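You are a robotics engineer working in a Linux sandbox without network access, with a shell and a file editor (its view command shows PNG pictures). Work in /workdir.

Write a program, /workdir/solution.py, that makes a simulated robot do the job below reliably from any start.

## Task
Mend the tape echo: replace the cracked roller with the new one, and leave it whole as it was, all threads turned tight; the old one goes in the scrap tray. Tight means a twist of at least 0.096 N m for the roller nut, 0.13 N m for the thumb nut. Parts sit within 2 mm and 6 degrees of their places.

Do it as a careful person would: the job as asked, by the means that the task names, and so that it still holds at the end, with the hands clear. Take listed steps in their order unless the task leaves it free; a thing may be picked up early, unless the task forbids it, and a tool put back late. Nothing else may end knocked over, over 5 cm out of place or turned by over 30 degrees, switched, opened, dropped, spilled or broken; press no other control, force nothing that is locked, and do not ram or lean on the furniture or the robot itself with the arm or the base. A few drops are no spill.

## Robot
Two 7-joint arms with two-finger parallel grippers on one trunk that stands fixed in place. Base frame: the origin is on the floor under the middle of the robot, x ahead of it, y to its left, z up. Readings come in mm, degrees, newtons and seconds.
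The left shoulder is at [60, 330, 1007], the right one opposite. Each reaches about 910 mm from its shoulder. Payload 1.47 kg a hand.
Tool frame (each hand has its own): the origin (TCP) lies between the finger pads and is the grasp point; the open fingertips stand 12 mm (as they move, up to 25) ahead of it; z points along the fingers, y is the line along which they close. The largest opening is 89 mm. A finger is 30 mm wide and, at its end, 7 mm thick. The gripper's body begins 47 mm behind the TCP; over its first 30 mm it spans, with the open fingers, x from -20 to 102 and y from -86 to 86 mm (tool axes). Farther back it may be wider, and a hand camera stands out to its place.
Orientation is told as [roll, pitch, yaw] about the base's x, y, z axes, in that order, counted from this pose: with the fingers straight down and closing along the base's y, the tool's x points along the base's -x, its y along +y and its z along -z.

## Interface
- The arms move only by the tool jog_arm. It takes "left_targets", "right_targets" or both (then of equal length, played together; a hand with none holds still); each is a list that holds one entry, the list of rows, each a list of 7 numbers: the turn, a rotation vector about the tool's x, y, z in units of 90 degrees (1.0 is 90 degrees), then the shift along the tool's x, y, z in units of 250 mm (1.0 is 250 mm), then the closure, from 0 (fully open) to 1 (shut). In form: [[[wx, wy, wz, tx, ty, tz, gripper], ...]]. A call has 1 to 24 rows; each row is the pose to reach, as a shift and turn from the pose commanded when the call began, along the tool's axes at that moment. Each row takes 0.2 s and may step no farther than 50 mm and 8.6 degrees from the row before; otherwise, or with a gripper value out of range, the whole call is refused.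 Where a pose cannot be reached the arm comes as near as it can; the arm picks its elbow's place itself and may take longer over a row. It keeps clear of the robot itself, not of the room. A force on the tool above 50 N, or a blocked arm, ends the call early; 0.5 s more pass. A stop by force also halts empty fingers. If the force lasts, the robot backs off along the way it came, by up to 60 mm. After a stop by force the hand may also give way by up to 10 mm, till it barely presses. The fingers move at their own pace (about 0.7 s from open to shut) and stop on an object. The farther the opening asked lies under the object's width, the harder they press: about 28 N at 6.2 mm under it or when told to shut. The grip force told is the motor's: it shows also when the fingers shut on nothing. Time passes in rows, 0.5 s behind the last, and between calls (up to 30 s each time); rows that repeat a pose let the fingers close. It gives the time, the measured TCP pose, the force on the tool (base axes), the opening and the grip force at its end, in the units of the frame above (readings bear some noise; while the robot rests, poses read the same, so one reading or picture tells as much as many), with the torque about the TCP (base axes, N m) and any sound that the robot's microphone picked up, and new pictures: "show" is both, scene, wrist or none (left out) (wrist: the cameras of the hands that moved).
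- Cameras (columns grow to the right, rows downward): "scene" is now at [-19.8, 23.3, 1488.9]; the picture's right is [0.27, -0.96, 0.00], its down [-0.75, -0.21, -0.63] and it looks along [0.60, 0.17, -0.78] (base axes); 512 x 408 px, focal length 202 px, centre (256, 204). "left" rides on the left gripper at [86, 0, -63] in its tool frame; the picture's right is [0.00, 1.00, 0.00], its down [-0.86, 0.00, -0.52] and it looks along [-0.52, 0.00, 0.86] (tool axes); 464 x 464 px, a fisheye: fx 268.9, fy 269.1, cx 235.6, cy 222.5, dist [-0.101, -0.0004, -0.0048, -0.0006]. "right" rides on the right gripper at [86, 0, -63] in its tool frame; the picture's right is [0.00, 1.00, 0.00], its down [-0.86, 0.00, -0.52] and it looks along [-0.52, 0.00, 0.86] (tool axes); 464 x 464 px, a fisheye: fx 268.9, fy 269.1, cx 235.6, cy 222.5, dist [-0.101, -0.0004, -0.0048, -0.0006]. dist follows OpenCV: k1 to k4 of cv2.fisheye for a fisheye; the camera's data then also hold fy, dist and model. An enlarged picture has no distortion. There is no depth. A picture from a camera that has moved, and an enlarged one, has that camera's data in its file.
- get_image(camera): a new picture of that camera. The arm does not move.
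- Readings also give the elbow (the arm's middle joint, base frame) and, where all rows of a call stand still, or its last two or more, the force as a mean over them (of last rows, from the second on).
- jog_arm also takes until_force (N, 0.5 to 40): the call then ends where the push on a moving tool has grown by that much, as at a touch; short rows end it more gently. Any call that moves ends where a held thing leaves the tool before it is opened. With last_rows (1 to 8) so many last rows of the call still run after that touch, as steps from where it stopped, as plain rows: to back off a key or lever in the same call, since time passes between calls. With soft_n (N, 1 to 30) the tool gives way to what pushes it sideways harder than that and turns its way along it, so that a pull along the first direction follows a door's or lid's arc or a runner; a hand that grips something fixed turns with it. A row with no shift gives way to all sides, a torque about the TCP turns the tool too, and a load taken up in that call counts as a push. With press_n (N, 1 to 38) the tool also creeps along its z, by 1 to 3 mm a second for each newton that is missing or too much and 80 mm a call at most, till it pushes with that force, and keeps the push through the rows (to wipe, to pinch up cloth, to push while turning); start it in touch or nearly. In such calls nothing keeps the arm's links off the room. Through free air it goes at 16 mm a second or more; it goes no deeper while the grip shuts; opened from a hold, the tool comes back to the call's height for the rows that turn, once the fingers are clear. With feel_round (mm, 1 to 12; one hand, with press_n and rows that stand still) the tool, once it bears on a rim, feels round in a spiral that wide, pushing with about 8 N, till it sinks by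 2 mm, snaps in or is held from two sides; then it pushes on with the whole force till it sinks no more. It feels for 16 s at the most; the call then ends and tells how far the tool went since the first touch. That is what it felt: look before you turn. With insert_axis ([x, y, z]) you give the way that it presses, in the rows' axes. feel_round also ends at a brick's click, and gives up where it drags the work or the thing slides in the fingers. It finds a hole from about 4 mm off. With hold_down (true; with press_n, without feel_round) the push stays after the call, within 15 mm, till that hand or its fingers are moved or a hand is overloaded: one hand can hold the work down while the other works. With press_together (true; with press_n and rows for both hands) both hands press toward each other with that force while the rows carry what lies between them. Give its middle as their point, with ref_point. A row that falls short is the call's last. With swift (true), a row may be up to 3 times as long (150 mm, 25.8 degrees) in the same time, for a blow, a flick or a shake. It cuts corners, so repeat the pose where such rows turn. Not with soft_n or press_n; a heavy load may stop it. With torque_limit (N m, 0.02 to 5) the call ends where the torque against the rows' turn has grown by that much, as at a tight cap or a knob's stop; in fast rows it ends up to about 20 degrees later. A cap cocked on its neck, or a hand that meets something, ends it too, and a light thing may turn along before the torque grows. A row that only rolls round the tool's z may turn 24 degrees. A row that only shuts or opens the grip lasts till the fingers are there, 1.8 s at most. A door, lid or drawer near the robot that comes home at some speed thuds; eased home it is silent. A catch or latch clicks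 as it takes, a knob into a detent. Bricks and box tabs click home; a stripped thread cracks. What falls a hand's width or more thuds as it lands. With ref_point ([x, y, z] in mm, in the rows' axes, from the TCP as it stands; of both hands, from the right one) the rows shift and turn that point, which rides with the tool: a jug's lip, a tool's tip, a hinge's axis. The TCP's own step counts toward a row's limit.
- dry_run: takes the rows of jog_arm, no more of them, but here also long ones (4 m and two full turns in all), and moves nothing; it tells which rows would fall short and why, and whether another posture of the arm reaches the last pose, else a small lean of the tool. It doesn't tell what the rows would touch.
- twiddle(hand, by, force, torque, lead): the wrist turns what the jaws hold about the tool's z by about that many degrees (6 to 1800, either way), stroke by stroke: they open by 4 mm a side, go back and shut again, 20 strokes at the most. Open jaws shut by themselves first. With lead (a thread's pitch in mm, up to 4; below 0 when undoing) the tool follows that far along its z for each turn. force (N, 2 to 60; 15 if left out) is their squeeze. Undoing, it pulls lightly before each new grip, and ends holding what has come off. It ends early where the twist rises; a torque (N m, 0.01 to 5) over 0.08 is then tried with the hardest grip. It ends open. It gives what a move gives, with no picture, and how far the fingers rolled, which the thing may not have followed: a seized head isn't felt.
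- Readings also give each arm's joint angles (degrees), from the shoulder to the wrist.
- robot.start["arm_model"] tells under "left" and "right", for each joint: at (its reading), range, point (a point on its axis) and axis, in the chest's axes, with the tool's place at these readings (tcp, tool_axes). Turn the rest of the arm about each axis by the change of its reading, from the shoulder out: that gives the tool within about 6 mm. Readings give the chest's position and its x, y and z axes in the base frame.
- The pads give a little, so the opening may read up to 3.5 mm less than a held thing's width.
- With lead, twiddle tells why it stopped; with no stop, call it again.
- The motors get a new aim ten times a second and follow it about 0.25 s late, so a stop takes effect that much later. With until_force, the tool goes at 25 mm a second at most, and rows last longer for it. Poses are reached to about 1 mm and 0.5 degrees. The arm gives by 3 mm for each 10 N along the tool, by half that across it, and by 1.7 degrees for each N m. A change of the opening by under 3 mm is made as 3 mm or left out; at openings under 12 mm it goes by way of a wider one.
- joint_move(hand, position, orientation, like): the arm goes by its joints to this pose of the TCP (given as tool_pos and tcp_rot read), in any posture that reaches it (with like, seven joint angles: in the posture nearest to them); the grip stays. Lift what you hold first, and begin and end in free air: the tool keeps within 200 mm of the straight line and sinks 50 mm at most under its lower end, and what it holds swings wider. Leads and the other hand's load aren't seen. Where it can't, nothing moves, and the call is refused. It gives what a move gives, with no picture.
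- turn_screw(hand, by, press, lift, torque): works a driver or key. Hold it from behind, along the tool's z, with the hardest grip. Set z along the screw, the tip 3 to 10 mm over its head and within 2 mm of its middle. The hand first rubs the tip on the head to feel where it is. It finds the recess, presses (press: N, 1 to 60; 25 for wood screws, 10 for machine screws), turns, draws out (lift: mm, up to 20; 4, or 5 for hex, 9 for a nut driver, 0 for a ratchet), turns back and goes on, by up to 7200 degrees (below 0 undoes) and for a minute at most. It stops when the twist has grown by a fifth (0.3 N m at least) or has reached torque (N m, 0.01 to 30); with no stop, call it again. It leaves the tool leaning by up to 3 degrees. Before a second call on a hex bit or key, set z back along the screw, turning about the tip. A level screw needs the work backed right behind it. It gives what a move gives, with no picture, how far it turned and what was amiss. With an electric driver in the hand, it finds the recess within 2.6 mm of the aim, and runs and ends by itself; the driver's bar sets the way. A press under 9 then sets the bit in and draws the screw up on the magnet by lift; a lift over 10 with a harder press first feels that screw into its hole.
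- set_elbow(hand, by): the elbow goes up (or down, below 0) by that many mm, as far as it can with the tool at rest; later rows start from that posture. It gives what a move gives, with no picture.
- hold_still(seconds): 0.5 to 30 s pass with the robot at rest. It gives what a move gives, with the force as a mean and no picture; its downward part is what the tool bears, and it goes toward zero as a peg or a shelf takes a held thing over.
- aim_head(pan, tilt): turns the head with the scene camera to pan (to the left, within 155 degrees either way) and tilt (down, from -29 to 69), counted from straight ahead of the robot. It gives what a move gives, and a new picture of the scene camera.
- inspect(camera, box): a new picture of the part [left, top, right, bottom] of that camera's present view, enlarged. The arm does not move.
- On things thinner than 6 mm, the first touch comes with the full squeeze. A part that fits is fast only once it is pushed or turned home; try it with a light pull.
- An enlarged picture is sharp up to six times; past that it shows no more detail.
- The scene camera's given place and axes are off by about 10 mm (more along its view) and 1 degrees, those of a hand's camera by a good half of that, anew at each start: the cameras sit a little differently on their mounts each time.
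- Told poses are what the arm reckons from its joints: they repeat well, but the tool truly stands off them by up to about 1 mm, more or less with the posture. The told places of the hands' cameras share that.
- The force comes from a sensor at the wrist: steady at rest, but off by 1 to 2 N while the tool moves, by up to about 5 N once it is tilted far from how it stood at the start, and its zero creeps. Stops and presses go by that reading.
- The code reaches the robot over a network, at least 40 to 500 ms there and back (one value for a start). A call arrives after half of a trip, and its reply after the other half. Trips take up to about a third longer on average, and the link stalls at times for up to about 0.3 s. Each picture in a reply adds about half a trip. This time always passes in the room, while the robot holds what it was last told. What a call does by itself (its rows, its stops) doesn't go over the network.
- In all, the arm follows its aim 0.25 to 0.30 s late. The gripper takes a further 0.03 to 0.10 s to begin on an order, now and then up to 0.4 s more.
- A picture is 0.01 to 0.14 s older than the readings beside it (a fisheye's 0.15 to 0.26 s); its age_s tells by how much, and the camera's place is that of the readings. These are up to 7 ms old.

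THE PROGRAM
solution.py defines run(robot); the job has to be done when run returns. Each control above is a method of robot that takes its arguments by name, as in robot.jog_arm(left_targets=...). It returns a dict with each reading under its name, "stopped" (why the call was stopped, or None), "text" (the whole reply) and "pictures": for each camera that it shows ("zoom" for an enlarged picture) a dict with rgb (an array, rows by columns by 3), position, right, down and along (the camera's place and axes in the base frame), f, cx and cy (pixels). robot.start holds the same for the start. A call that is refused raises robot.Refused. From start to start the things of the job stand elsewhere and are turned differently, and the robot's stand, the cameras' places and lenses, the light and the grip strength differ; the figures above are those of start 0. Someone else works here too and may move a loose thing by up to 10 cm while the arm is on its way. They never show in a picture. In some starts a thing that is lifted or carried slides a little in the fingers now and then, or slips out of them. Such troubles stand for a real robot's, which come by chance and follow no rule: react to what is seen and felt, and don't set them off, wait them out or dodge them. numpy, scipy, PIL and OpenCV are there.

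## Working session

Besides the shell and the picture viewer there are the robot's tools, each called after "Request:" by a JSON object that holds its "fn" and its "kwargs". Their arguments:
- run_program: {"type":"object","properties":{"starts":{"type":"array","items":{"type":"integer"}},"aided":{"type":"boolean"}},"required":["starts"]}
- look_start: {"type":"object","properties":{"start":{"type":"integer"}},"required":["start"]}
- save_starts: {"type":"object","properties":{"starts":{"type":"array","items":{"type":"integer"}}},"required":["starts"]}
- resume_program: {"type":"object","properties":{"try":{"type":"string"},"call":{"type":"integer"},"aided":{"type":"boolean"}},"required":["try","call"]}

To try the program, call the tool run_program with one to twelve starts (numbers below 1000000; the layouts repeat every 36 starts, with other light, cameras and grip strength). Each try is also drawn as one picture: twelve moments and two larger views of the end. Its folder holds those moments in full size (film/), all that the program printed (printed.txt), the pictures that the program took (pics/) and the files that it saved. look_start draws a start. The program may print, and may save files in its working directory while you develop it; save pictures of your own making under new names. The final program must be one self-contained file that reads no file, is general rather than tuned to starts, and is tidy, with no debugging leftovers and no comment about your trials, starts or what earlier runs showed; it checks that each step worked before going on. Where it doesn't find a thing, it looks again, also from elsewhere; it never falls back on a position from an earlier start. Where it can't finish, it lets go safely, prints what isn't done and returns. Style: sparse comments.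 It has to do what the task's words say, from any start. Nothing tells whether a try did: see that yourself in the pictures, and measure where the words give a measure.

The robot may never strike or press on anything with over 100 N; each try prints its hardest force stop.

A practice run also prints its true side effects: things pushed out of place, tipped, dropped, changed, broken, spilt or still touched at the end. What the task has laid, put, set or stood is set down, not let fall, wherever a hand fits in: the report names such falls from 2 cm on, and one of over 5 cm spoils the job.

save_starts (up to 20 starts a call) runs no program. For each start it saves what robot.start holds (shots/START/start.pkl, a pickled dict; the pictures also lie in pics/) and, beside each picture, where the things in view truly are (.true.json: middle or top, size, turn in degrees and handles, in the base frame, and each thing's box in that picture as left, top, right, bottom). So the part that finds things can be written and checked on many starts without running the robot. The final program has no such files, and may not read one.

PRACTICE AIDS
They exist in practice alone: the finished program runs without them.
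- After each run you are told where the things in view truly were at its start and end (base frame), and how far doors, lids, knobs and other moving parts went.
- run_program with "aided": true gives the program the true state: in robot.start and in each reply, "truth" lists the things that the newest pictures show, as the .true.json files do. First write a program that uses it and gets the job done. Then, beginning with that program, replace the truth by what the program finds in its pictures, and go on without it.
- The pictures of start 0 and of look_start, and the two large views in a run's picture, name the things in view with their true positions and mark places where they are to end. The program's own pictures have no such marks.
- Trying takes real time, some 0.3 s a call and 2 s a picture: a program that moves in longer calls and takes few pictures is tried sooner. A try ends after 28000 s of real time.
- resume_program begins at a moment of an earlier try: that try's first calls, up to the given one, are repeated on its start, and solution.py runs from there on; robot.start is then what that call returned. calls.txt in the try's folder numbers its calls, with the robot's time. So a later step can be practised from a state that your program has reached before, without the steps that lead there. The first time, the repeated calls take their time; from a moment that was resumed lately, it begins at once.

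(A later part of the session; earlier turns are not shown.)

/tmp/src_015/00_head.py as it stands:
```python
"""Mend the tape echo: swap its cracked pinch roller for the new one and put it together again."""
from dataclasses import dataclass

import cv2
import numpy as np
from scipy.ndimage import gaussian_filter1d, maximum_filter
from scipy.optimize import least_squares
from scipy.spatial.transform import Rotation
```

```bash
cd /workdir && ls && wc -l src/* && grep -h ZOOMDIFF runs/017*/log.txt | head -40
```

```text
__pycache__
build
dev
old
pics
runs
shots
solution.py
src
start0
   11 src/00_head.py
   91 src/05_parts.py
  124 src/10_view.py
  102 src/20_find.py
  200 src/30_hand.py
  279 src/40_bench.py
  338 src/50_job.py
 1145 total
ZOOMDIFF (array([-0.65,  0.32,  0.  ]), np.float64(0.08860682267116012))
ZOOMDIFF (array([-0.59,  0.27,  0.  ]), np.float64(0.06757361764613073))
ZOOMDIFF (array([-0.8 ,  0.35,  0.  ]), np.float64(0.12541751519945127))
ZOOMDIFF (array([-0.49,  0.38,  0.  ]), np.float64(0.06588878545470878))
ZOOMDIFF (array([-0.5 ,  0.36,  0.  ]), np.float64(0.09244187013275024))
ZOOMDIFF (array([-0.32,  0.34, -0.  ]), np.float64(0.07834895477720613))
ZOOMDIFF (array([-0.52,  0.29, -0.  ]), np.float64(0.10022228764730451))
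ZOOMDIFF (array([-0.45,  0.31,  0.  ]), np.float64(0.11823328083225347))
ZOOMDIFF (array([-0.5 ,  0.38,  0.  ]), np.float64(0.13198954781143096))
ZOOMDIFF (array([-0.46,  0.35, -0.  ]), np.float64(0.14287317423659973))
ZOOMDIFF (array([-0.43,  0.33, -0.  ]), np.float64(0.11545670382268784))
ZOOMDIFF (array([-0.59,  0.39,  0.  ]), np.float64(0.08135052071457843))
ZOOMDIFF (array([-0.6 ,  0.44,  0.  ]), np.float64(0.10848993271390028))
ZOOMDIFF (array([-0.57,  0.36,  0.  ]), np.float64(0.10642346581557122))
ZOOMDIFF (array([-0.12,  0.33, -0.  ]), np.float64(0.10723999153990665))
ZOOMDIFF (array([-0.48,  0.31,  0.  ]), np.float64(0.11049232960461977))
ZOOMDIFF (array([-0.46,  0.3 ,  0.  ]), np.float64(0.10966155013621137))
ZOOMDIFF (array([-0.4,  0.3,  0. ]), np.float64(0.12591141185040872))
ZOOMDIFF (array([-0.38,  0.35, -0.  ]), np.float64(0.018514620352534955))
ZOOMDIFF (array([-0.34,  0.38, -0.  ]), np.float64(0.08465267239362947))
ZOOMDIFF (array([ 0.09,  0.39, -0.  ]), np.float64(0.04909903549704395))
ZOOMDIFF (array([-0.46,  0.34,  0.  ]), np.float64(0.13329507696094672))
ZOOMDIFF (array([-0.42,  0.33,  0.  ]), np.float64(0.10483423415157198))
ZOOMDIFF (array([-0.03,  0.33,  0.  ]), np.float64(0.07462933459548954))
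ZOOMDIFF (array([-0.53,  0.38, -0.  ]), np.float64(0.10353976583800495))
ZOOMDIFF (array([-0.56,  0.36, -0.  ]), np.float64(0.0700994262791046))
ZOOMDIFF (array([-0.2 ,  0.36,  0.  ]), np.float64(0.08258258901478227))
ZOOMDIFF (array([-0.49,  0.35, -0.  ]), np.float64(0.05784300066942366))
ZOOMDIFF (array([-0.49,  0.34, -0.  ]), np.float64(0.06020218270965616))
ZOOMDIFF (array([-0.44,  0.34,  0.  ]), np.float64(0.02432272565081925))
```

```bash
cd /workdir && cat src/00_head.py src/05_parts.py src/10_view.py
```

```text
"""Mend the tape echo: swap its cracked pinch roller for the new one and put it together again."""
from contextlib import suppress
from dataclasses import dataclass, replace

import cv2
import numpy as np
from scipy.linalg import block_diag
from scipy.ndimage import gaussian_filter1d, maximum_filter
from scipy.optimize import least_squares
from scipy.spatial.transform import Rotation

UP = np.array([0.0, 0.0, 1.0])
DOWN = np.diag([-1.0, 1.0, -1.0])

# The echo's own frame lies on the table midway between the two studs, x to its back, y to its left (mm).
DECK, COVER_TOP, STUD_TIP, SPINDLE_TIP = 58.0, 99.0, 107.0, 89.2
STUD_Y, SPINDLE_Y = 75.0, -25.0
# Boxes as x from, x to, y from, y to, top.
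BODY = (-60, 150, -150, 150, DECK)
CHAMBER = (62, 135, -102, 102, 73)
FITTINGS = ((-77, -60, -50, 50, 42), (17, 26, -105, 105, 76), (3, 18, 8, 63, 72), (-6, 6, 69, 81, STUD_TIP),
            (-6, 6, -81, -69, STUD_TIP), (-4, 4, -29, -21, SPINDLE_TIP))
TRAY_X, TRAY_Y, TRAY_FLOOR, TRAY_RIM = 45.0, 60.0, 4.0, 25.0
CARRY, LANE = 126.0, -34.0    # height of a carried part, and x of the clear strip along the deck
TRIES = 8


class Trouble(Exception):
    """A step has not worked out."""


def turn_z(yaw):
    return Rotation.from_euler("z", yaw, degrees=True).as_matrix()


def apart(a, b):
    return float(np.hypot(a[0] - b[0], a[1] - b[1]))


def level(place, z):
    return np.array([place[0], place[1], z], float)


def circle(radius, count=96, y=0.0, z=0.0):
    """Points and outward normals along a circle."""
    angles = np.arange(count) * 2 * np.pi / count
    ways = np.stack([np.cos(angles), np.sin(angles), 0 * angles], -1)
    return np.array([radius * ways + [0, y, z], ways])


def rectangle(x0, x1, y0, y1, pitch):
    """Points and outward normals along a rectangle."""
    xs, ys = np.arange(x0 + pitch / 2, x1, pitch), np.arange(y0 + pitch / 2, y1, pitch)
    edges = [((x, y, 0), (0, way, 0)) for y, way in ((y0, -1), (y1, 1)) for x in xs]
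    edges += [((x, y, 0), (way, 0, 0)) for x, way in ((x0, -1), (x1, 1)) for y in ys]
    return np.array(edges, float).swapaxes(0, 1)


@dataclass(frozen=True, eq=False)
class Kind:
    width: float
    height: float
    edges: tuple            # the outlines on its top, the sharpest first
    warmth: tuple = (-1, 1)  # how much more red than blue its face may be
    bite: float = 2.0       # height of the fingertips over its underside in a grip
    aside: float = 0.0      # how far off the fingers' middle it is held, to spare the tape
    length: float = 0.0     # if it is not round
    hollow: float = 0.0     # depth of the recess under its top
    twist: float = 0.0      # N m to which it is tightened

    @property
    def span(self):
        """The length of its middle line."""
        return max(0.0, self.length - self.width)

    @property
    def opening(self):
        """The opening with which the fingers pass round it."""
        return self.width + 9


BORE = np.hstack([circle(3.3, 48, z=-1), circle(4.3, 48)])
LID = np.hstack([rectangle(-27.8, 27.8, -91.8, 91.8, 2), *(circle(3.75, 24, y) for y in (-STUD_Y, STUD_Y)),
                 *(rectangle(x - 0.9, x + 0.9, -50.5, 50.5, 3.5) for x in (-6, 0, 6))])
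THUMB_NUT = Kind(24, 12, (circle(3.3), circle(11.4)), twist=0.2)
ROLLER_NUT = Kind(21, 10, (circle(3.3), circle(10.0)), twist=0.15)
COLLAR = Kind(17, 8, (np.hstack([BORE, circle(8.45, 48), circle(9, 48, z=-0.55)]),))
NEW_ROLLER = Kind(27, 14, (circle(7.0), BORE, circle(13.8, z=-0.8)), warmth=(-1, 0.38), bite=7, aside=5)
OLD_ROLLER = replace(NEW_ROLLER, warmth=(0.1, 1))
COVER = Kind(56, 15, (LID,), bite=3, length=184, hollow=12)


@dataclass(eq=False)
class Part:
    name: str
    kind: Kind
    seat: np.ndarray        # places are those of the middle of the underside
    tip: float              # level of the end of the stud or spindle that it sits on
    place: np.ndarray
    yaw: float = 0.0
    fitted: bool = True
    lost: bool = False


def camera_axes(picture):
    return np.array([picture["right"], picture["down"], picture["along"]], float)


class View:
    """A picture with its camera; mount is the correction (turn in degrees, shift in mm, camera axes)."""

    def __init__(self, picture, mount=None):
        self.picture = picture
        self.rgb = np.ascontiguousarray(picture["rgb"], np.float32)
        told = camera_axes(picture)
        mount = np.zeros(6) if mount is None else mount
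        self.axes = Rotation.from_rotvec(mount[:3], degrees=True).as_matrix().T @ told
        self.origin = np.array(picture["position"], float) + mount[3:] @ told
        self.focal = np.array([picture["f"], picture.get("fy", picture["f"])], float)
        self.centre = np.array([picture["cx"], picture["cy"]], float) - 0.5
        self.bend = picture["dist"] if picture.get("model") == "fisheye" else None

    def project(self, points):
        v = (np.asarray(points, float) - self.origin) @ self.axes.T
        side = np.maximum(np.hypot(v[..., 0], v[..., 1]), 1e-9)
        angle = np.arctan2(side, v[..., 2])
        if self.bend is None:
            spread = np.tan(np.minimum(angle, 1.5))
        else:
            spread = angle * (1 + sum(k * angle ** (2 * i + 2) for i, k in enumerate(self.bend)))
            spread = np.where(angle < 1.02, spread, 10.0)
        return self.centre + self.focal * v[..., :2] * (spread / side)[..., None]

    def inside(self, pixels, margin=1):
        rows, cols = self.rgb.shape[:2]
        return np.all((pixels >= margin) & (pixels <= np.array([cols, rows]) - 1 - margin), -1)

    def sample(self, points):
        """Colours at points of the room, and which of them the picture shows."""
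        pixels = self.project(points)
        grid = pixels.reshape(-1, pixels.shape[-2], 2).astype(np.float32)
        colours = cv2.remap(self.rgb, grid, None, cv2.INTER_LINEAR, borderMode=cv2.BORDER_REPLICATE)
        return colours.reshape(pixels.shape[:-1] + (3,)), self.inside(pixels)

    def grain(self, point):
        """Millimetres per pixel at a point."""
        return np.linalg.norm(np.asarray(point) - self.origin) / self.focal[0]


def level_grid(centre, half, step):
    n = int(np.ceil(half / step))
    x, y = np.meshgrid(*[np.arange(-n, n + 1) * step] * 2, indexing="ij")
    return np.asarray(centre, float) + np.stack([x, y, 0 * x], -1)


def edge_field(colours, shown):
    """Edge strength, levelled off to 0..1, times the doubled angle of the edge's normal."""
    soft = cv2.GaussianBlur(np.sqrt(colours + 4), (0, 0), 1.1)
    gx, gy = np.gradient(soft, axis=(0, 1))
    field = ((gx + 1j * gy) ** 2).sum(-1)
    size = np.abs(field)
    floor = max(6 * np.median(size[shown]), 0.004) if shown.any() else 1.0
    return field / (size + floor) * cv2.erode(shown.astype(np.uint8), np.ones((5, 5), np.uint8))


def match_edges(field, offsets, normals):
    """Summed agreement of the field with a shape's edges (offsets in cells), for each cell as the shape's origin."""
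    n = int(np.ceil(np.abs(offsets).max())) + 1
    kernel = np.zeros((2 * n + 1, 2 * n + 1), complex)
    cells = np.rint(offsets).astype(int) + n
    np.add.at(kernel, (cells[:, 0], cells[:, 1]), (normals[:, 0] + 1j * normals[:, 1]) ** 2)
    return sum(cv2.filter2D(np.float32(f(field)), -1, np.float32(f(kernel)), borderType=cv2.BORDER_CONSTANT)
               for f in (np.real, np.imag))


def match_shape(view, layers, centre, half, step, yaws, count=1):
    """The best scores, places and yaws of a shape, given as (height, edges) layers over the level of centre."""
    size = max(np.linalg.norm(edges[0], axis=1).max() for _, edges in layers)
    total = sum(len(edges[0]) for _, edges in layers)
    grid = level_grid(centre, half + size + 3 * step, step)
    scores = np.zeros((len(yaws), *grid.shape[:2]))
    for height, edges in layers:
        field, ray = edge_field(*view.sample(grid + height * UP)), centre + height * UP - view.origin
        for score, yaw in zip(scores, yaws):
            points, normals = edges @ turn_z(yaw).T
            score += match_edges(field, (points - points[:, 2:] * ray / ray[2]) / step, normals) / total
    score = np.where(np.abs(grid - centre).max(-1) <= half, scores.max(0), -2)
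    peaks = score == maximum_filter(score, 2 * int(4 / step) + 3)
    order = np.argsort(-score[peaks])[:count]
    return list(zip(score[peaks][order], grid[peaks][order], np.asarray(yaws, float)[scores.argmax(0)[peaks][order]]))


def edge_offsets(view, points, normals, band):
    """How far along its normal each point is from the picture's nearest strong edge, and how clear that is."""
    step = max(0.04, 0.5 * view.grain(points.mean(0)))
    n = int(np.ceil(band / step)) + 3
    offsets = np.arange(-n, n + 1) * step
    colours, shown = view.sample(points[:, None] + normals[:, None] * offsets[:, None])
    slope = np.linalg.norm(gaussian_filter1d(colours, 1.5, axis=1, order=1, mode="nearest"), axis=-1)
    slope[~shown.all(1)] = 0
    k = 3 + (slope * np.exp(-0.5 * (offsets / band) ** 2))[:, 3:-3].argmax(1)
    a, b, c = (slope[np.arange(len(points)), k + i] for i in (-1, 0, 1))
    fine = np.clip(0.5 * (a - c) / np.minimum(a - 2 * b + c, -1e-6), -1, 1)
    return offsets[k] + step * fine, np.minimum(b / (0.5 * np.median(b) + 0.3), 1), step


def fit_edges(view, edges, place, yaw, slack, axes=np.eye(3)):
    """Move a flat shape onto the picture's edges. Gives its shift (mm), turn (degrees) and swell (mm) as seven
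    numbers, held back by their slack along the given axes, and the share of its edges that agree."""
    frame = block_diag(axes, axes, 1)
    change, hold = np.zeros(7), frame @ np.diag(0.04 / np.square(slack)) @ frame.T
    for band in (1.0, 0.7, 0.5, 0.5):
        turn = Rotation.from_rotvec(change[3:6], degrees=True).as_matrix() @ turn_z(yaw)
        normals = edges[1] @ turn.T
        arms = edges[0] @ turn.T + change[6] * normals
        rays = place + change[:3] + arms - view.origin
        offsets, clear, step = edge_offsets(view, view.origin + rays, normals, band)
        ways = normals - turn[:, 2] * ((normals * rays).sum(1) / (rays @ turn[:, 2]))[:, None]
        design = np.column_stack([ways, np.radians(np.cross(arms, ways)), np.ones(len(ways))])
        update = np.zeros(7)
        for spread in (band, 0.3, 0.2, 0.12, 0.12):
            weight = clear / (1 + ((offsets - design @ update) / max(spread, step)) ** 2) ** 2
            update = np.linalg.solve(design.T @ (design * weight[:, None]) + hold,
                                     design.T @ (weight * offsets) - hold @ change)
        change += update
    return change, weight.mean()
```

```bash
cd /workdir && cat src/20_find.py src/30_hand.py
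```

```text
def match_echo(view, centre, half, rises, yaws, step):
    """Score, place and yaw of the closed tape echo."""
    top = np.hstack([rectangle(-28, 28, -92, 92, 6), circle(11.5, 12, STUD_Y), circle(11.5, 12, -STUD_Y)])
    layers = [(DECK, rectangle(-55, 145, -141, 141, 6)), (COVER_TOP + 4, top)]
    return max((match_shape(view, layers, centre + rise * UP, half, step, yaws)[0] for rise in rises),
               key=lambda found: found[0])


def refine_echo(view, centre, yaw):
    return match_echo(view, centre, 25, np.arange(-20, 21, 4), yaw + np.arange(-4, 4.1, 1), 2.5)


def match_part(view, kind, place, yaw, half, count, swing=5):
    """The likeliest places and yaws of a part on the level of place, with their scores."""
    step = max(0.35, 0.8 * view.grain(place), (kind.length + half) / 250 if kind.length else 0)
    yaws = yaw + np.arange(-swing, swing + 0.1, 0.6 * step) if kind.length else [yaw]
    return match_shape(view, [(kind.height, np.hstack(kind.edges))], place, half, step, yaws, count)


def best_match(view, kind, places, yaw, half):
    return max((match_part(view, kind, place, yaw, half, 1, 0)[0] for place in places), key=lambda match: match[0])


def has_colour(view, kind, top):
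    red, _, blue = np.median(view.sample(top + circle(0.37 * kind.width, 24)[0])[0], 0)
    return kind.warmth[0] < (red - blue) / (red + blue + 6) < kind.warmth[1]


def sight(view, kind, place, yaw, half, least=0.5):
    """The place and yaw of a part on the level of place and no farther from it than half, or None."""
    slack = (3, 3, 1, 0.3, 0.01, 2, 0.5) if kind.length else (3, 3, 0.01, 0.01, 0.01, 0.01, 0.5)
    for score, found, turned in match_part(view, kind, place, yaw, half, 3):
        top = found + kind.height * UP
        change, share = fit_edges(view, kind.edges[0], top, turned, slack, turn_z(turned))
        if score > least and share > 0.3 and abs(change[6]) < 0.8 and has_colour(view, kind, top):
            return level(found + change[:3], place[2]), turned + change[5]
    return None


def find_rise(view, kind, seat, yaw, highest):
    """How high a part that is threaded on its stud or spindle sits over its seat, or None."""
    score, found, _ = best_match(view, kind, seat + np.outer(np.arange(-1, highest, 1.0), UP), yaw, 1.1)
    top = level(seat, found[2] + kind.height)
    slack = (0.5, 0.5, 3, 1, 1, 1, 0.01) if kind.length else (0.15, 0.15, 3, 0.01, 0.01, 0.01, 0.5)
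    change, share = fit_edges(view, kind.edges[0], top, yaw, slack)
    if score > 0.3 and share > 0.3 and np.hypot(*change[:2]) < 2 and has_colour(view, kind, top):
        return found[2] - seat[2] + change[2] + kind.span / 2 * abs(np.radians(change[3:5] @ turn_z(yaw)[:2, 0]))
    return None


def find_lie(view, kind, place, yaw, axes):
    """The shift (mm) and turn (degrees) of a gripped part's top from where it should be, as six numbers, or None.
    Of a small part only the slide along the fingers can be told."""
    play, slack = (6, (3, 0.3, 3, 0.3, 5, 0.3, 0.01)) if kind.length else (0, (0.05, 0.05, 3, 0.01, 0.01, 0.01, 0.5))
    score, found, _ = best_match(view, kind, place + np.outer(np.arange(-10, 10.1, 0.5), axes[:, 2]), yaw, play)
    change, share = fit_edges(view, np.hstack(kind.edges), found + kind.height * UP, yaw, slack, axes)
    return change[:6] + np.r_[found - place, 0, 0, 0] if score > 0.2 and share > 0.3 else None


def find_mark(view, top, half):
    """Where a thumb nut's top seems to be, though the camera may be nearer or farther than it is told to be."""
    tall = THUMB_NUT.height * UP
    places = view.origin + np.outer(np.arange(0.76, 1.3, 0.03), top - view.origin) - tall
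    seen = sight(view, THUMB_NUT, best_match(view, THUMB_NUT, places, 0, half)[1], 0, 2)
    return seen and seen[0] + tall


def find_tray(view, centre, half):
    """The middle of the red tray's floor and its yaw, or None."""
    step = 3
    grid = level_grid(centre + 0.7 * TRAY_RIM * UP, half, step)
    colours, shown = view.sample(grid)
    red = shown & (colours[..., 0] > 2.1 * colours[..., 1:].max(-1) + 8)
    red = cv2.morphologyEx(red.astype(np.uint8), cv2.MORPH_OPEN, np.ones((3, 3), np.uint8))
    for contour in cv2.findContours(red, cv2.RETR_EXTERNAL, cv2.CHAIN_APPROX_SIMPLE)[0]:
        (col, row), sides, angle = cv2.minAreaRect(contour)
        if 1.55 * TRAY_X < min(sides) * step and 1.65 * TRAY_Y < max(sides) * step < 2.5 * TRAY_Y:
            return level(grid[round(row), round(col)], centre[2] + TRAY_FLOOR), 90 * (sides[0] < sides[1]) - angle
    return None


def table_colour(view, grid, sample):
    """Which cells show the same colour as most of the sample cells."""
    colours, shown = view.sample(grid)
    hue = np.log(cv2.blur(colours, (3, 3)) + 6)
    hue -= hue.mean(-1, keepdims=True)
    usual = np.median(hue[shown & sample], 0)
    return shown & (np.linalg.norm(hue - usual, axis=-1) < 0.08 + 0.3 * np.linalg.norm(usual))


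def fit_mount(sightings, top):
    """A hand camera's mount and the place of a mark at known height, from its pixel in several pictures."""
    def misfit(x):
        views = [View(picture, x[:6]) for picture, _ in sightings]
        errors = [(view.project(level(x[6:], top[2])) - pixel) * view.grain(top)
                  for view, (_, pixel) in zip(views, sightings)]
        return np.concatenate(errors + [0.13 * x[:3], 0.016 * x[3:6]])

    fit = least_squares(misfit, np.r_[np.zeros(6), top[:2]], loss="soft_l1", f_scale=0.2)
    return fit.x[:6], level(fit.x[6:], top[2]), float(np.median(np.abs(fit.fun[:-6])))


def fingertip(opening):
    """How far the fingertips stand ahead of the TCP."""
    return np.sqrt(56.9 ** 2 - (opening / 2 - 8) ** 2) - 31.65


def grip_point(kind):
    """Where the middle of a gripped part's underside lies in the tool's frame."""
    return np.array([kind.aside, 0, fingertip(kind.width) + kind.bite])


def gripper_points(opening):
    """Points of the tool's frame that fill the undersides of fingers, knuckles, body and camera, and its sight line."""
    half = opening / 2
    slabs = ((-15, 15, half + 8, fingertip(opening)), (-15, 15, half + 15, 0), (-19, 19, half + 42, -15),
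             (-20, 105, 86, -45), (-45, 135, 86, -75), (15, 25, 8, 0), (30, 45, 5, -15), (45, 60, 3, -30))
    return np.array([(x, y, z) for x0, x1, side, z in slabs
                     for x in np.linspace(x0, x1, 2 + (x1 - x0) // 12) for y in np.linspace(-side, side, 13)])


class Hand:
    """One arm. Its pose is the place of a working point, the turn about the upright (counted the way that
    the wrist has room for) and a lean that lengthens its reach."""

    WRIST_REACH, WRIST_OUT, WRIST_UP = 645.0, 76.0, 247.0
    REST_TURN, REST_JOINTS = 40, [0, -3, 0, 115, 0, 68, -140]

    def __init__(self, robot, side):
        self.robot, self.side, self.reply = robot, side, robot.start
        self.sign = 1 if side == "left" else -1
        joint = np.array(robot.start["arm_model"][side]["point"][0])
        self.shoulder = np.array(robot.start["chest position"]) + joint @ np.array(robot.start["chest axes"])
        self.rest_place = self.shoulder + [460, 0, 0]
        self.lens = robot.start["pictures"][side]
        tcp, axes = self.measured()
        self.eye = camera_axes(self.lens) @ (self.lens["position"] - tcp)
        self.lens_pose = tcp, axes
        self.mount = np.zeros(6)
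        self.point = np.zeros(3)
        self.closure = 0.0
        self.load = None
        self.settled = True
        self.pose = self.measured_pose()

    def read(self, name):
        return self.reply[f"{self.side}_{name}"]

    def measured(self):
        turn = Rotation.from_euler("xyz", self.read("tcp_rot"), degrees=True).as_matrix()
        return np.array(self.read("tool_pos"), float), turn @ DOWN

    def measured_pose(self):
        tcp, axes = self.measured()
        tilt = np.cross(axes[:, 2], UP)
        lean = np.degrees(tilt / np.sinc(np.arcsin(np.linalg.norm(tilt)) / np.pi))
        upright = Rotation.from_rotvec(-lean, degrees=True).as_matrix() @ axes @ DOWN
        turn = self.sign * np.degrees(np.arctan2(upright[1, 0], upright[0, 0]))
        turn += 360 * round((self.read("joint angles")[6] + 160 - turn) / 360)
        return np.r_[tcp, turn, lean]

    def attitude(self, turn, lean):
        return Rotation.from_rotvec(lean, degrees=True).as_matrix() @ turn_z(self.sign * turn) @ DOWN

    @property
    def turn(self):
        return self.pose[3]

    @property
    def lean(self):
        return self.pose[4:]

    @property
    def place(self):
        return self.pose[:3] + self.attitude(self.turn, self.lean) @ self.point

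    @property
    def actual(self):
        tcp, axes = self.measured()
        return tcp + axes @ self.point

    def lean_for(self, place, turn):
        """The least lean with which the working point gets to place."""
        away = place - self.attitude(turn, np.zeros(3)) @ (self.point * [1, 1, 0]) - self.shoulder
        angles = np.radians(np.arange(0, 45, 0.25))
        length = self.WRIST_UP + self.point[2]
        out = np.hypot(*away[:2]) - self.WRIST_OUT * np.cos(angles) - length * np.sin(angles)
        up = away[2] + length * np.cos(angles) - self.WRIST_OUT * np.sin(angles)
        angle = angles[np.maximum(np.hypot(out, up), self.WRIST_REACH).argmin()]
        return np.degrees(angle) * np.cross(away, UP) / np.hypot(*away[:2])

    def turn_range(self, place):
        away = place - self.shoulder
        inward = -self.sign * np.degrees(np.arctan2(away[1], away[0]))
        return 10 - inward, 335 - inward

    def take(self, reply):
        self.reply, self.settled = reply, False
        part = self.load
        if part and not self.holds(part):
            self.load, self.pose = None, self.measured_pose()
            part.place, part.fitted, part.lost = self.place, False, True
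            raise Trouble(f"the {part.name} has slipped out of the fingers")

    def jog(self, rows, **options):
        self.take(self.robot.jog_arm(**{f"{self.side}_targets": [np.array(rows).tolist()]}, **options))

    def settle(self):
        """Let the arm come to rest, and draw the commanded pose toward the measured one."""
        if not self.settled:
            self.take(self.robot.hold_still(seconds=0.5))
            miss = self.measured_pose() - self.pose
            self.pose = self.pose + miss * (1 if np.abs(miss).max() > 1 else 0.35)
            self.settled = True

    def go(self, place=None, turn=None, lean=None, step=40.0, hold=0, **guard):
        """Move the working point in a straight line; tells whether a guard has ended the move."""
        place = self.place if place is None else place
        turn = self.turn if turn is None else turn
        begin = np.r_[self.place, self.turn, self.lean]
        way = np.r_[place, turn, self.lean_for(place, turn) if lean is None else lean] - begin
        count = int(max(np.linalg.norm(way[:3]) / step, (abs(way[3]) + np.linalg.norm(way[4:])) / 8)) + 1
        shares = np.minimum(np.arange(1, count + hold + 1) / count, 1)

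        def pose_at(share):
            pose = begin + share * way
            return np.r_[pose[:3] - self.attitude(pose[3], pose[4:]) @ self.point, pose[3:]]

        for stretch in np.array_split(shares, (len(shares) + 20) // 21):
            self.jog([self.row(pose_at(share)) for share in stretch], **guard)
            stopped, self.pose = self.reply["stopped"], pose_at(stretch[-1])
            miss = np.linalg.norm(self.measured()[0] - self.pose[:3])
            if stopped and "until_force" in guard:
                self.pose = pose_at((self.actual - begin[:3]) @ way[:3] / (way[:3] @ way[:3]))
            elif stopped or miss > 3 or "press_n" in guard:
                self.pose = self.measured_pose()
            if not guard and (stopped or miss > 15):
                raise Trouble(f"the {self.side} hand did not get where it should ({stopped or 'out of reach'})")
            if stopped:
                return True
        return False

    def row(self, pose):
        axes = self.attitude(self.turn, self.lean)
        turn = Rotation.from_matrix(axes.T @ self.attitude(pose[3], pose[4:])).as_rotvec(degrees=True)
        return [*turn / 90, *(pose[:3] - self.pose[:3]) @ axes / 250, self.closure]

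    def straighten(self):
        """Bring the elbow back over the arm's line once it has wandered off."""
        joints = self.read("joint angles")
        if abs(joints[2]) > 30 and joints[1] > 15:
            self.take(self.robot.set_elbow(hand=self.side, by=150))

    def rest(self):
        """From free air, take up the posture that leaves the joints most room."""
        if np.abs(np.subtract(self.read("joint angles"), self.REST_JOINTS)).max() > 20:
            self.take(self.robot.joint_move(hand=self.side, position=self.rest_place.tolist(),
                                            orientation=[0, 0, self.sign * self.REST_TURN], like=self.REST_JOINTS))
            self.pose = np.r_[self.rest_place, self.REST_TURN, 0, 0, 0]

    def fingers(self, opening):
        self.closure = float(np.clip(1 - opening / 89, 0, 1))
        self.jog([[0] * 6 + [self.closure]] * 2)

    def holds(self, part):
        return self.read("finger_force") > 5 and abs(self.read("opening") - part.kind.width) < 4

    def twiddle(self, by, **options):
        self.take(self.robot.twiddle(hand=self.side, by=by, force=20, lead=float(np.sign(by)), **options))
        self.closure = 1.0 if self.read("finger_force") > 5 else 1 - self.read("opening") / 89
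        self.pose = self.measured_pose()

    def snap(self, box=None):
        if box is None:
            return dict(self.robot.get_image(camera=self.side)["pictures"][self.side], box=None)
        return dict(self.robot.inspect(camera=self.side, box=box)["pictures"]["zoom"], box=box)

    def survey(self, box=None):
        """A picture, with its camera set where the tool's own readings put it."""
        self.settle()
        picture = self.snap(box)
        return View(dict(picture, position=self.measured()[0] + self.eye @ camera_axes(picture)), self.mount)

    def look(self, centre, half, length=0.0, yaw=0.0):
        """The sharpest picture of what lies within half of a point, or of a line of that length through it."""
        self.settle()
        (tcp, axes), (lens_tcp, lens_axes), lens = self.measured(), self.lens_pose, View(self.lens, self.mount)
        points = centre + np.vstack([circle(half, 12, y)[0] for y in (-length / 2, length / 2)]) @ turn_z(yaw).T
        points = lens_tcp + (points - tcp) @ axes @ lens_axes.T
        ends = np.array(lens.rgb.shape[1::-1])
        pixels = np.clip(lens.project(points), 0, ends)
        size = int(max(np.ptp(pixels, axis=0).max(), 78))
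        if size > 270:
            return self.survey()
        left, top = np.clip((pixels.min(0) + pixels.max(0) - size) / 2, 0, ends - size).astype(int).tolist()
        return self.survey([left, top, left + size, top + size])

    def look_again(self, view):
        """The same picture anew, as if the hand had not moved since."""
        return View(dict(view.picture, rgb=self.snap(view.picture["box"])["rgb"]), self.mount)
```

```bash
cd /workdir && cat src/40_bench.py
```

```text
class Bench:
    """What is known of the echo and the table, and the looking that keeps it true."""

    # The hand's turn, and where the thumb nut lies off its fingertips (tool axes).
    CALIBRATION = ((30, 0, 0, 16), (30, -70, 0, 30), (30, 20, 60, 50), (30, 20, -60, 50), (120, 0, 0, 16),
                   (210, 0, 0, 16), (210, 70, 0, 30), (210, 0, 0, 70))

    def __init__(self, robot):
        self.hands = [Hand(robot, "left"), Hand(robot, "right")]
        self.busy, self.attempt = None, 0
        self.origin, self.yaw = None, 0.0
        self.parts, self.tray, self.tray_yaw = [], None, 0.0
        self.grid = self.bare = None

    @property
    def standoff(self):
        """The way up from a part to where it is looked at; another one at each attempt."""
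        return (35 + 6 * self.attempt) * UP

    def at(self, x, y, z):
        return self.origin + turn_z(self.yaw) @ [x, y, z]

    def local(self, points):
        return (points - self.origin) @ turn_z(self.yaw)

    def use(self, hand):
        if self.busy not in (None, hand):
            self.rest(self.busy)
        self.busy = hand
        return hand

    def nearest(self, place):
        return min(self.hands, key=lambda hand: apart(hand.shoulder, place))

    def rise(self, hand):
        if self.origin is not None and hand.place[2] < self.origin[2] + CARRY - 2:
            hand.go(level(hand.place, self.origin[2] + CARRY), step=25)

    def over(self, hand, place, turn, height=None):
        """Cross to a place at a safe height; what is carried over the echo is kept clear of its works."""
        self.rise(hand)
        height = height or max(CARRY, self.local(place + self.standoff)[2])
        ends = hand.place, level(place, self.origin[2] + height)
        if hand.load and apart(*ends) > 40 and max(map(self.support, ends)) >= DECK:
            for end, turned in zip(ends, (hand.turn, turn)):
                hand.go(self.at(LANE, np.clip(self.local(end)[1], -190, 190), height), turned, step=30)
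        hand.go(ends[1], turn, step=30)
        hand.straighten()

    def rest(self, hand):
        self.rise(hand)
        hand.go(hand.rest_place - hand.point[2] * UP, hand.REST_TURN)
        hand.rest()

    def boxes(self, but=None):
        """Everything that stands on the table, as boxes in the echo's frame."""
        boxes = [BODY, CHAMBER, *FITTINGS]
        things = []
        if self.tray is not None:
            walls = rectangle(3 - TRAY_X, TRAY_X - 3, 3 - TRAY_Y, TRAY_Y - 3, 12)[0] @ turn_z(self.tray_yaw).T
            things = [(self.tray, TRAY_X - 15, 0)] + [(self.tray + wall, 6, TRAY_RIM - TRAY_FLOOR) for wall in walls]
        for part in self.parts:
            if part is not but and not part.lost:
                half = part.kind.span / 2
                things += [(part.place + turn_z(part.yaw) @ [0, y, 0], part.kind.width / 2, part.kind.height)
                           for y in np.linspace(-half, half, 1 + int(half / 16))]
        for place, half, height in things:
            x, y, z = self.local(place)
            boxes.append((x - half, x + half, y - half, y + half, z + height))
        return np.array(boxes)

    def gaps(self, points, but=None):
        """Distance of each point from the nearest thing on the table."""
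        x, y, z = np.moveaxis(self.local(points), -1, 0)
        gaps = np.full(x.shape, np.inf)
        for x0, x1, y0, y1, top in self.boxes(but):
            outside = np.maximum([np.maximum(x0 - x, x - x1), np.maximum(y0 - y, y - y1), z - top], 0)
            gaps = np.minimum(gaps, np.linalg.norm(outside, axis=0))
        return gaps

    def support(self, place):
        """The height over the table at which a loose thing would lie there."""
        x, y, _ = self.local(place)
        tops = [top for x0, x1, y0, y1, top in (BODY, CHAMBER) if x0 < x < x1 and y0 < y < y1]
        if self.tray is not None and np.all(np.abs((place - self.tray) @ turn_z(self.tray_yaw))[:2] < (TRAY_X, TRAY_Y)):
            tops.append(TRAY_FLOOR)
        for part in self.parts:
            offset = np.abs((place - part.place) @ turn_z(part.yaw))
            if not part.lost and offset[0] < part.kind.width / 2 and offset[1] < part.kind.length / 2:
                tops.append(part.place[2] + part.kind.height - self.origin[2])
        return max(tops, default=0.0)

    def find_echo(self):
        ahead = np.mean([hand.shoulder for hand in self.hands], 0) + [640, 0, -260]
        views = [View(hand.lens) for hand in self.hands]
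        for side in (0, 150, -150, None):
            found = []
            for view in views:
                _, place, yaw = match_echo(view, ahead, 350, np.arange(-90, 91, 15), np.arange(-42, 43, 3), 5)
                found.append(refine_echo(view, place, yaw))
            for _, place, yaw in sorted(found, key=lambda guess: -guess[0]):
                hand = self.use(self.nearest(place))
                hand.go(level(place - [40, 0, 0], max(place[2] + 280, ahead[2] + 260)), 30)
                score, place, yaw = refine_echo(hand.survey(), place, yaw)
                if score > 0.4:
                    self.origin, self.yaw = place, yaw
                    return
            if side is not None:
                hand = self.use(self.nearest(ahead + [0, side, 0]))
                hand.go(ahead + [-130, side, 330], 30)
                views = [hand.survey()]
        raise Trouble("the tape echo is nowhere to be seen")

    def calibrate(self, hand):
        """Find how the hand's camera sits, from a thumb nut that is touched and then seen from several sides.
        Gives the place of that nut."""
        self.use(hand).point = np.array([0, 0, fingertip(8)])
        nut, tall = self.at(0, hand.sign * STUD_Y, COVER_TOP), THUMB_NUT.height * UP
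        self.over(hand, nut - [30, 0, 0], 30, COVER_TOP + 67)
        top = find_mark(hand.look(nut + tall, 42), nut + tall, 26)
        if top is None:
            raise Trouble("a thumb nut is not to be seen")
        hand.fingers(8)
        hand.go(top + 30 * UP)
        if not hand.go(top - 30 * UP, step=1.6, until_force=2.5):
            raise Trouble("a thumb nut is not to be felt")
        touched = level(top, hand.actual[2] - THUMB_NUT.width / 2 * np.radians(np.linalg.norm(hand.lean)))
        hand.go(touched + 16 * UP)
        hand.fingers(70)
        sightings = []
        for turn, *offset in self.CALIBRATION:
            hand.go(touched - hand.attitude(turn, np.zeros(3)) @ offset, turn)
            hand.straighten()
            view = hand.look(touched, 40)
            seen = find_mark(view, touched, 26)
            if seen is not None:
                sightings.append((view.picture, view.project(seen)))
        if len(sightings) < 6:
            raise Trouble("a thumb nut is not to be seen from all sides")
        mount, top, misfit = fit_mount(sightings, touched)
        if misfit > 0.4:
            raise Trouble(f"the {hand.side} camera's pictures do not agree")
        hand.mount = mount
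        if apart(top, touched) > 16:
            raise Trouble("the fingers may have touched down beside a thumb nut")
        self.origin = top - tall - turn_z(self.yaw) @ [0, hand.sign * STUD_Y, COVER_TOP]
        return top - tall

    def map_table(self, roller):
        """Note where the table is bare, where the tray stands and where the new roller seems to be."""
        self.grid = level_grid(self.origin, 620, 5)
        self.bare = np.zeros(self.grid.shape[:2], bool)
        x, y, _ = np.moveaxis(self.local(self.grid), -1, 0)
        best = 0.0
        for hand in sorted(self.hands, key=lambda hand: hand is not self.busy):
            self.use(hand).fingers(89)
            self.over(hand, self.at(-60, hand.sign * 260, 0), 30, 220)
            view = hand.survey()
            self.bare |= table_colour(view, self.grid, (np.abs(x) < 100) & (np.abs(y - hand.sign * 300) < 130))
            if self.tray is None:
                self.tray, self.tray_yaw = find_tray(view, self.origin, 520) or (None, 0.0)
            centre = level(hand.place + [50, 0, 0], self.origin[2])
            for score, place, _ in match_part(view, roller.kind, centre, 0, 260, 12):
                if score > best and self.support(place) == 0:
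                    best, roller.place, roller.lost = score, place, False

    def look_at(self, hand, kind, place, yaw, half):
        return hand.look(place + kind.height * UP, kind.width / 2 + half + 3, kind.span, yaw)

    def measure(self, hand, part, half=14):
        """Correct the part's place from a close picture; gives that picture, or None if the part is not there."""
        view = self.look_at(hand, part.kind, part.place, part.yaw, half)
        seen = sight(view, part.kind, part.place, part.yaw, half, 0.28 if part.fitted or hand.load else 0.5)
        if seen is None:
            return None
        part.place, part.yaw = seen
        return view

    def gauge(self, hand, part):
        """How high the part sits over its seat; None unless it is on its stud or spindle."""
        highest = part.tip - part.seat[2] - part.kind.hollow + 2
        view = self.look_at(hand, part.kind, part.seat + highest / 2 * UP, self.yaw, highest / 2 + 4)
        return find_rise(view, part.kind, part.seat, self.yaw, highest)

    def guesses(self, view, part, centre):
        """Places and yaws at which the part seems to lie near centre, on whatever is under it."""
        others = [other for other in self.parts if other is not part and not other.lost and not other.kind.length]
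        found = []
        for height in {self.support(spot) for spot in level_grid(centre, 105, 15).reshape(-1, 3)}:
            matches = match_part(view, part.kind, level(centre, self.origin[2] + height), self.yaw, 110, 4, 80)
            found += [(score, place, yaw) for score, place, yaw in matches
                      if score > 0.2 and abs(self.support(place) - height) < 1
                      and all(apart(place, other.place) > 10 for other in others)]
        return [guess[1:] for guess in sorted(found, key=lambda guess: -guess[0])[:3]]

    def search(self, part):
        """Look for a part that has been moved or has fallen, outward from where it was last."""
        last = part.place
        part.fitted, part.lost = False, True
        if apart(last, part.seat) < 15:
            hand = self.use(self.nearest(part.seat))
            hand.fingers(70)
            self.over(hand, part.seat, self.seat_turn(hand, part))
            rise = self.gauge(hand, part)
            if rise is not None:
                part.place, part.yaw, part.fitted, part.lost = part.seat + rise * UP, self.yaw, True, False
                return
        tiles = [self.at(x, y, 0) for x in (-90, 40, 170) for y in np.arange(-520, 521, 130)]
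        for centre in [last] + sorted(tiles, key=lambda tile: apart(tile, last)):
            hand = self.use(self.nearest(centre))
            hand.fingers(89)
            stand = [min(centre[0] + 30, self.origin[0] + 40), np.clip(centre[1], -450, 450)]
            self.over(hand, stand, 30, 200)
            view = hand.look(level(centre, self.origin[2] + self.support(centre)), 125 + part.kind.length / 2)
            for part.place, part.yaw in self.guesses(view, part, centre):
                if self.measure(hand, part, 8):
                    part.lost = False
                    return
        part.place = last
        raise Trouble(f"the {part.name} is nowhere to be seen")

    def spot_tray(self, hand):
        """Bring the hand over the tray, wherever that stands now."""
        tiles = [self.at(-40, hand.sign * y, 0) for y in (280, 400, 150)]
        for centre in [self.tray, self.tray] * (self.tray is not None) + tiles:
            for _ in range(3):
                self.over(hand, centre, 30)
                seen = find_tray(hand.survey(), level(centre, self.origin[2]), 300)
                if seen is None:
                    break
                self.tray, self.tray_yaw = seen
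                if apart(self.tray, centre) < 15:
                    return
                centre = self.tray
        raise Trouble("the scrap tray is nowhere to be seen")

    def seat_turn(self, hand, part):
        """The turn at which the fingers go in beside the tape, or across the cover."""
        return hand.sign * self.yaw + (90 if part.kind.length else 180)

    def best_grip(self, hand, part, place, yaw, asides=(-6, 6, -11, 11)):
        """The hand's turn and the part's offset in the fingers that leave most room for a grip, and that room."""
        kind, (least, most) = part.kind, hand.turn_range(place)
        turns = hand.sign * yaw + np.array([90, 270]) if kind.length else hand.sign * self.yaw + np.arange(-40, 361, 10)
        points = gripper_points(kind.opening) - grip_point(kind)
        rated = []
        for aside in (kind.aside, *asides):
            for turn in turns[(least < turns) & (turns < most)]:
                lean = hand.lean_for(place, turn)
                axes = hand.attitude(turn, lean)
                room = min(self.gaps(place + (points + [kind.aside - aside, 0, 0]) @ axes.T, part).min(), 20)
                rated.append((room - 0.02 * abs(turn - 40) - abs(lean @ axes[:, 0]), turn, aside, room))
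            roomy = [grip for grip in rated if grip[-1] > 3]
            if roomy:
                return max(roomy)[1:]
        return max(rated, key=lambda grip: grip[-1])[1:]

    def free_spot(self, hand, part, hands):
        """A bare place near the hand at which to lay the part, within easy reach of the given hands."""
        free = self.bare & (self.gaps(self.grid, part) > 8)
        room = cv2.distanceTransform(free.astype(np.uint8), cv2.DIST_L2, 5) * 5
        half = part.kind.span / 2
        shifts = [np.rint(turn_z(self.yaw)[:2, 1] * y / 5).astype(int) for y in np.linspace(-half, half, 5)]
        room = np.min([np.roll(room, shift, (0, 1)) for shift in shifts], 0) - part.kind.width / 2
        local = self.local(self.grid)
        usable = (local[..., 0] < 40) & (np.abs(local[..., 1]) < 470)
        for other in hands:
            reach = np.linalg.norm((self.grid - other.shoulder)[..., :2], axis=-1)
            usable &= (reach > 400) & (reach < 680)
        cost = np.linalg.norm((self.grid - hand.place)[..., :2], axis=-1) - 10 * np.minimum(room, 60)
        for margin in (20, 6):
            spots = usable & (room > margin)
            for place in self.grid[spots][np.argsort(cost[spots])][:600:4]:
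                turn, _, gap = self.best_grip(hand, part, place, self.yaw, ())
                if gap > margin / 2:
                    return place, turn
        raise Trouble(f"there is no room to lay the {part.name} down")
```

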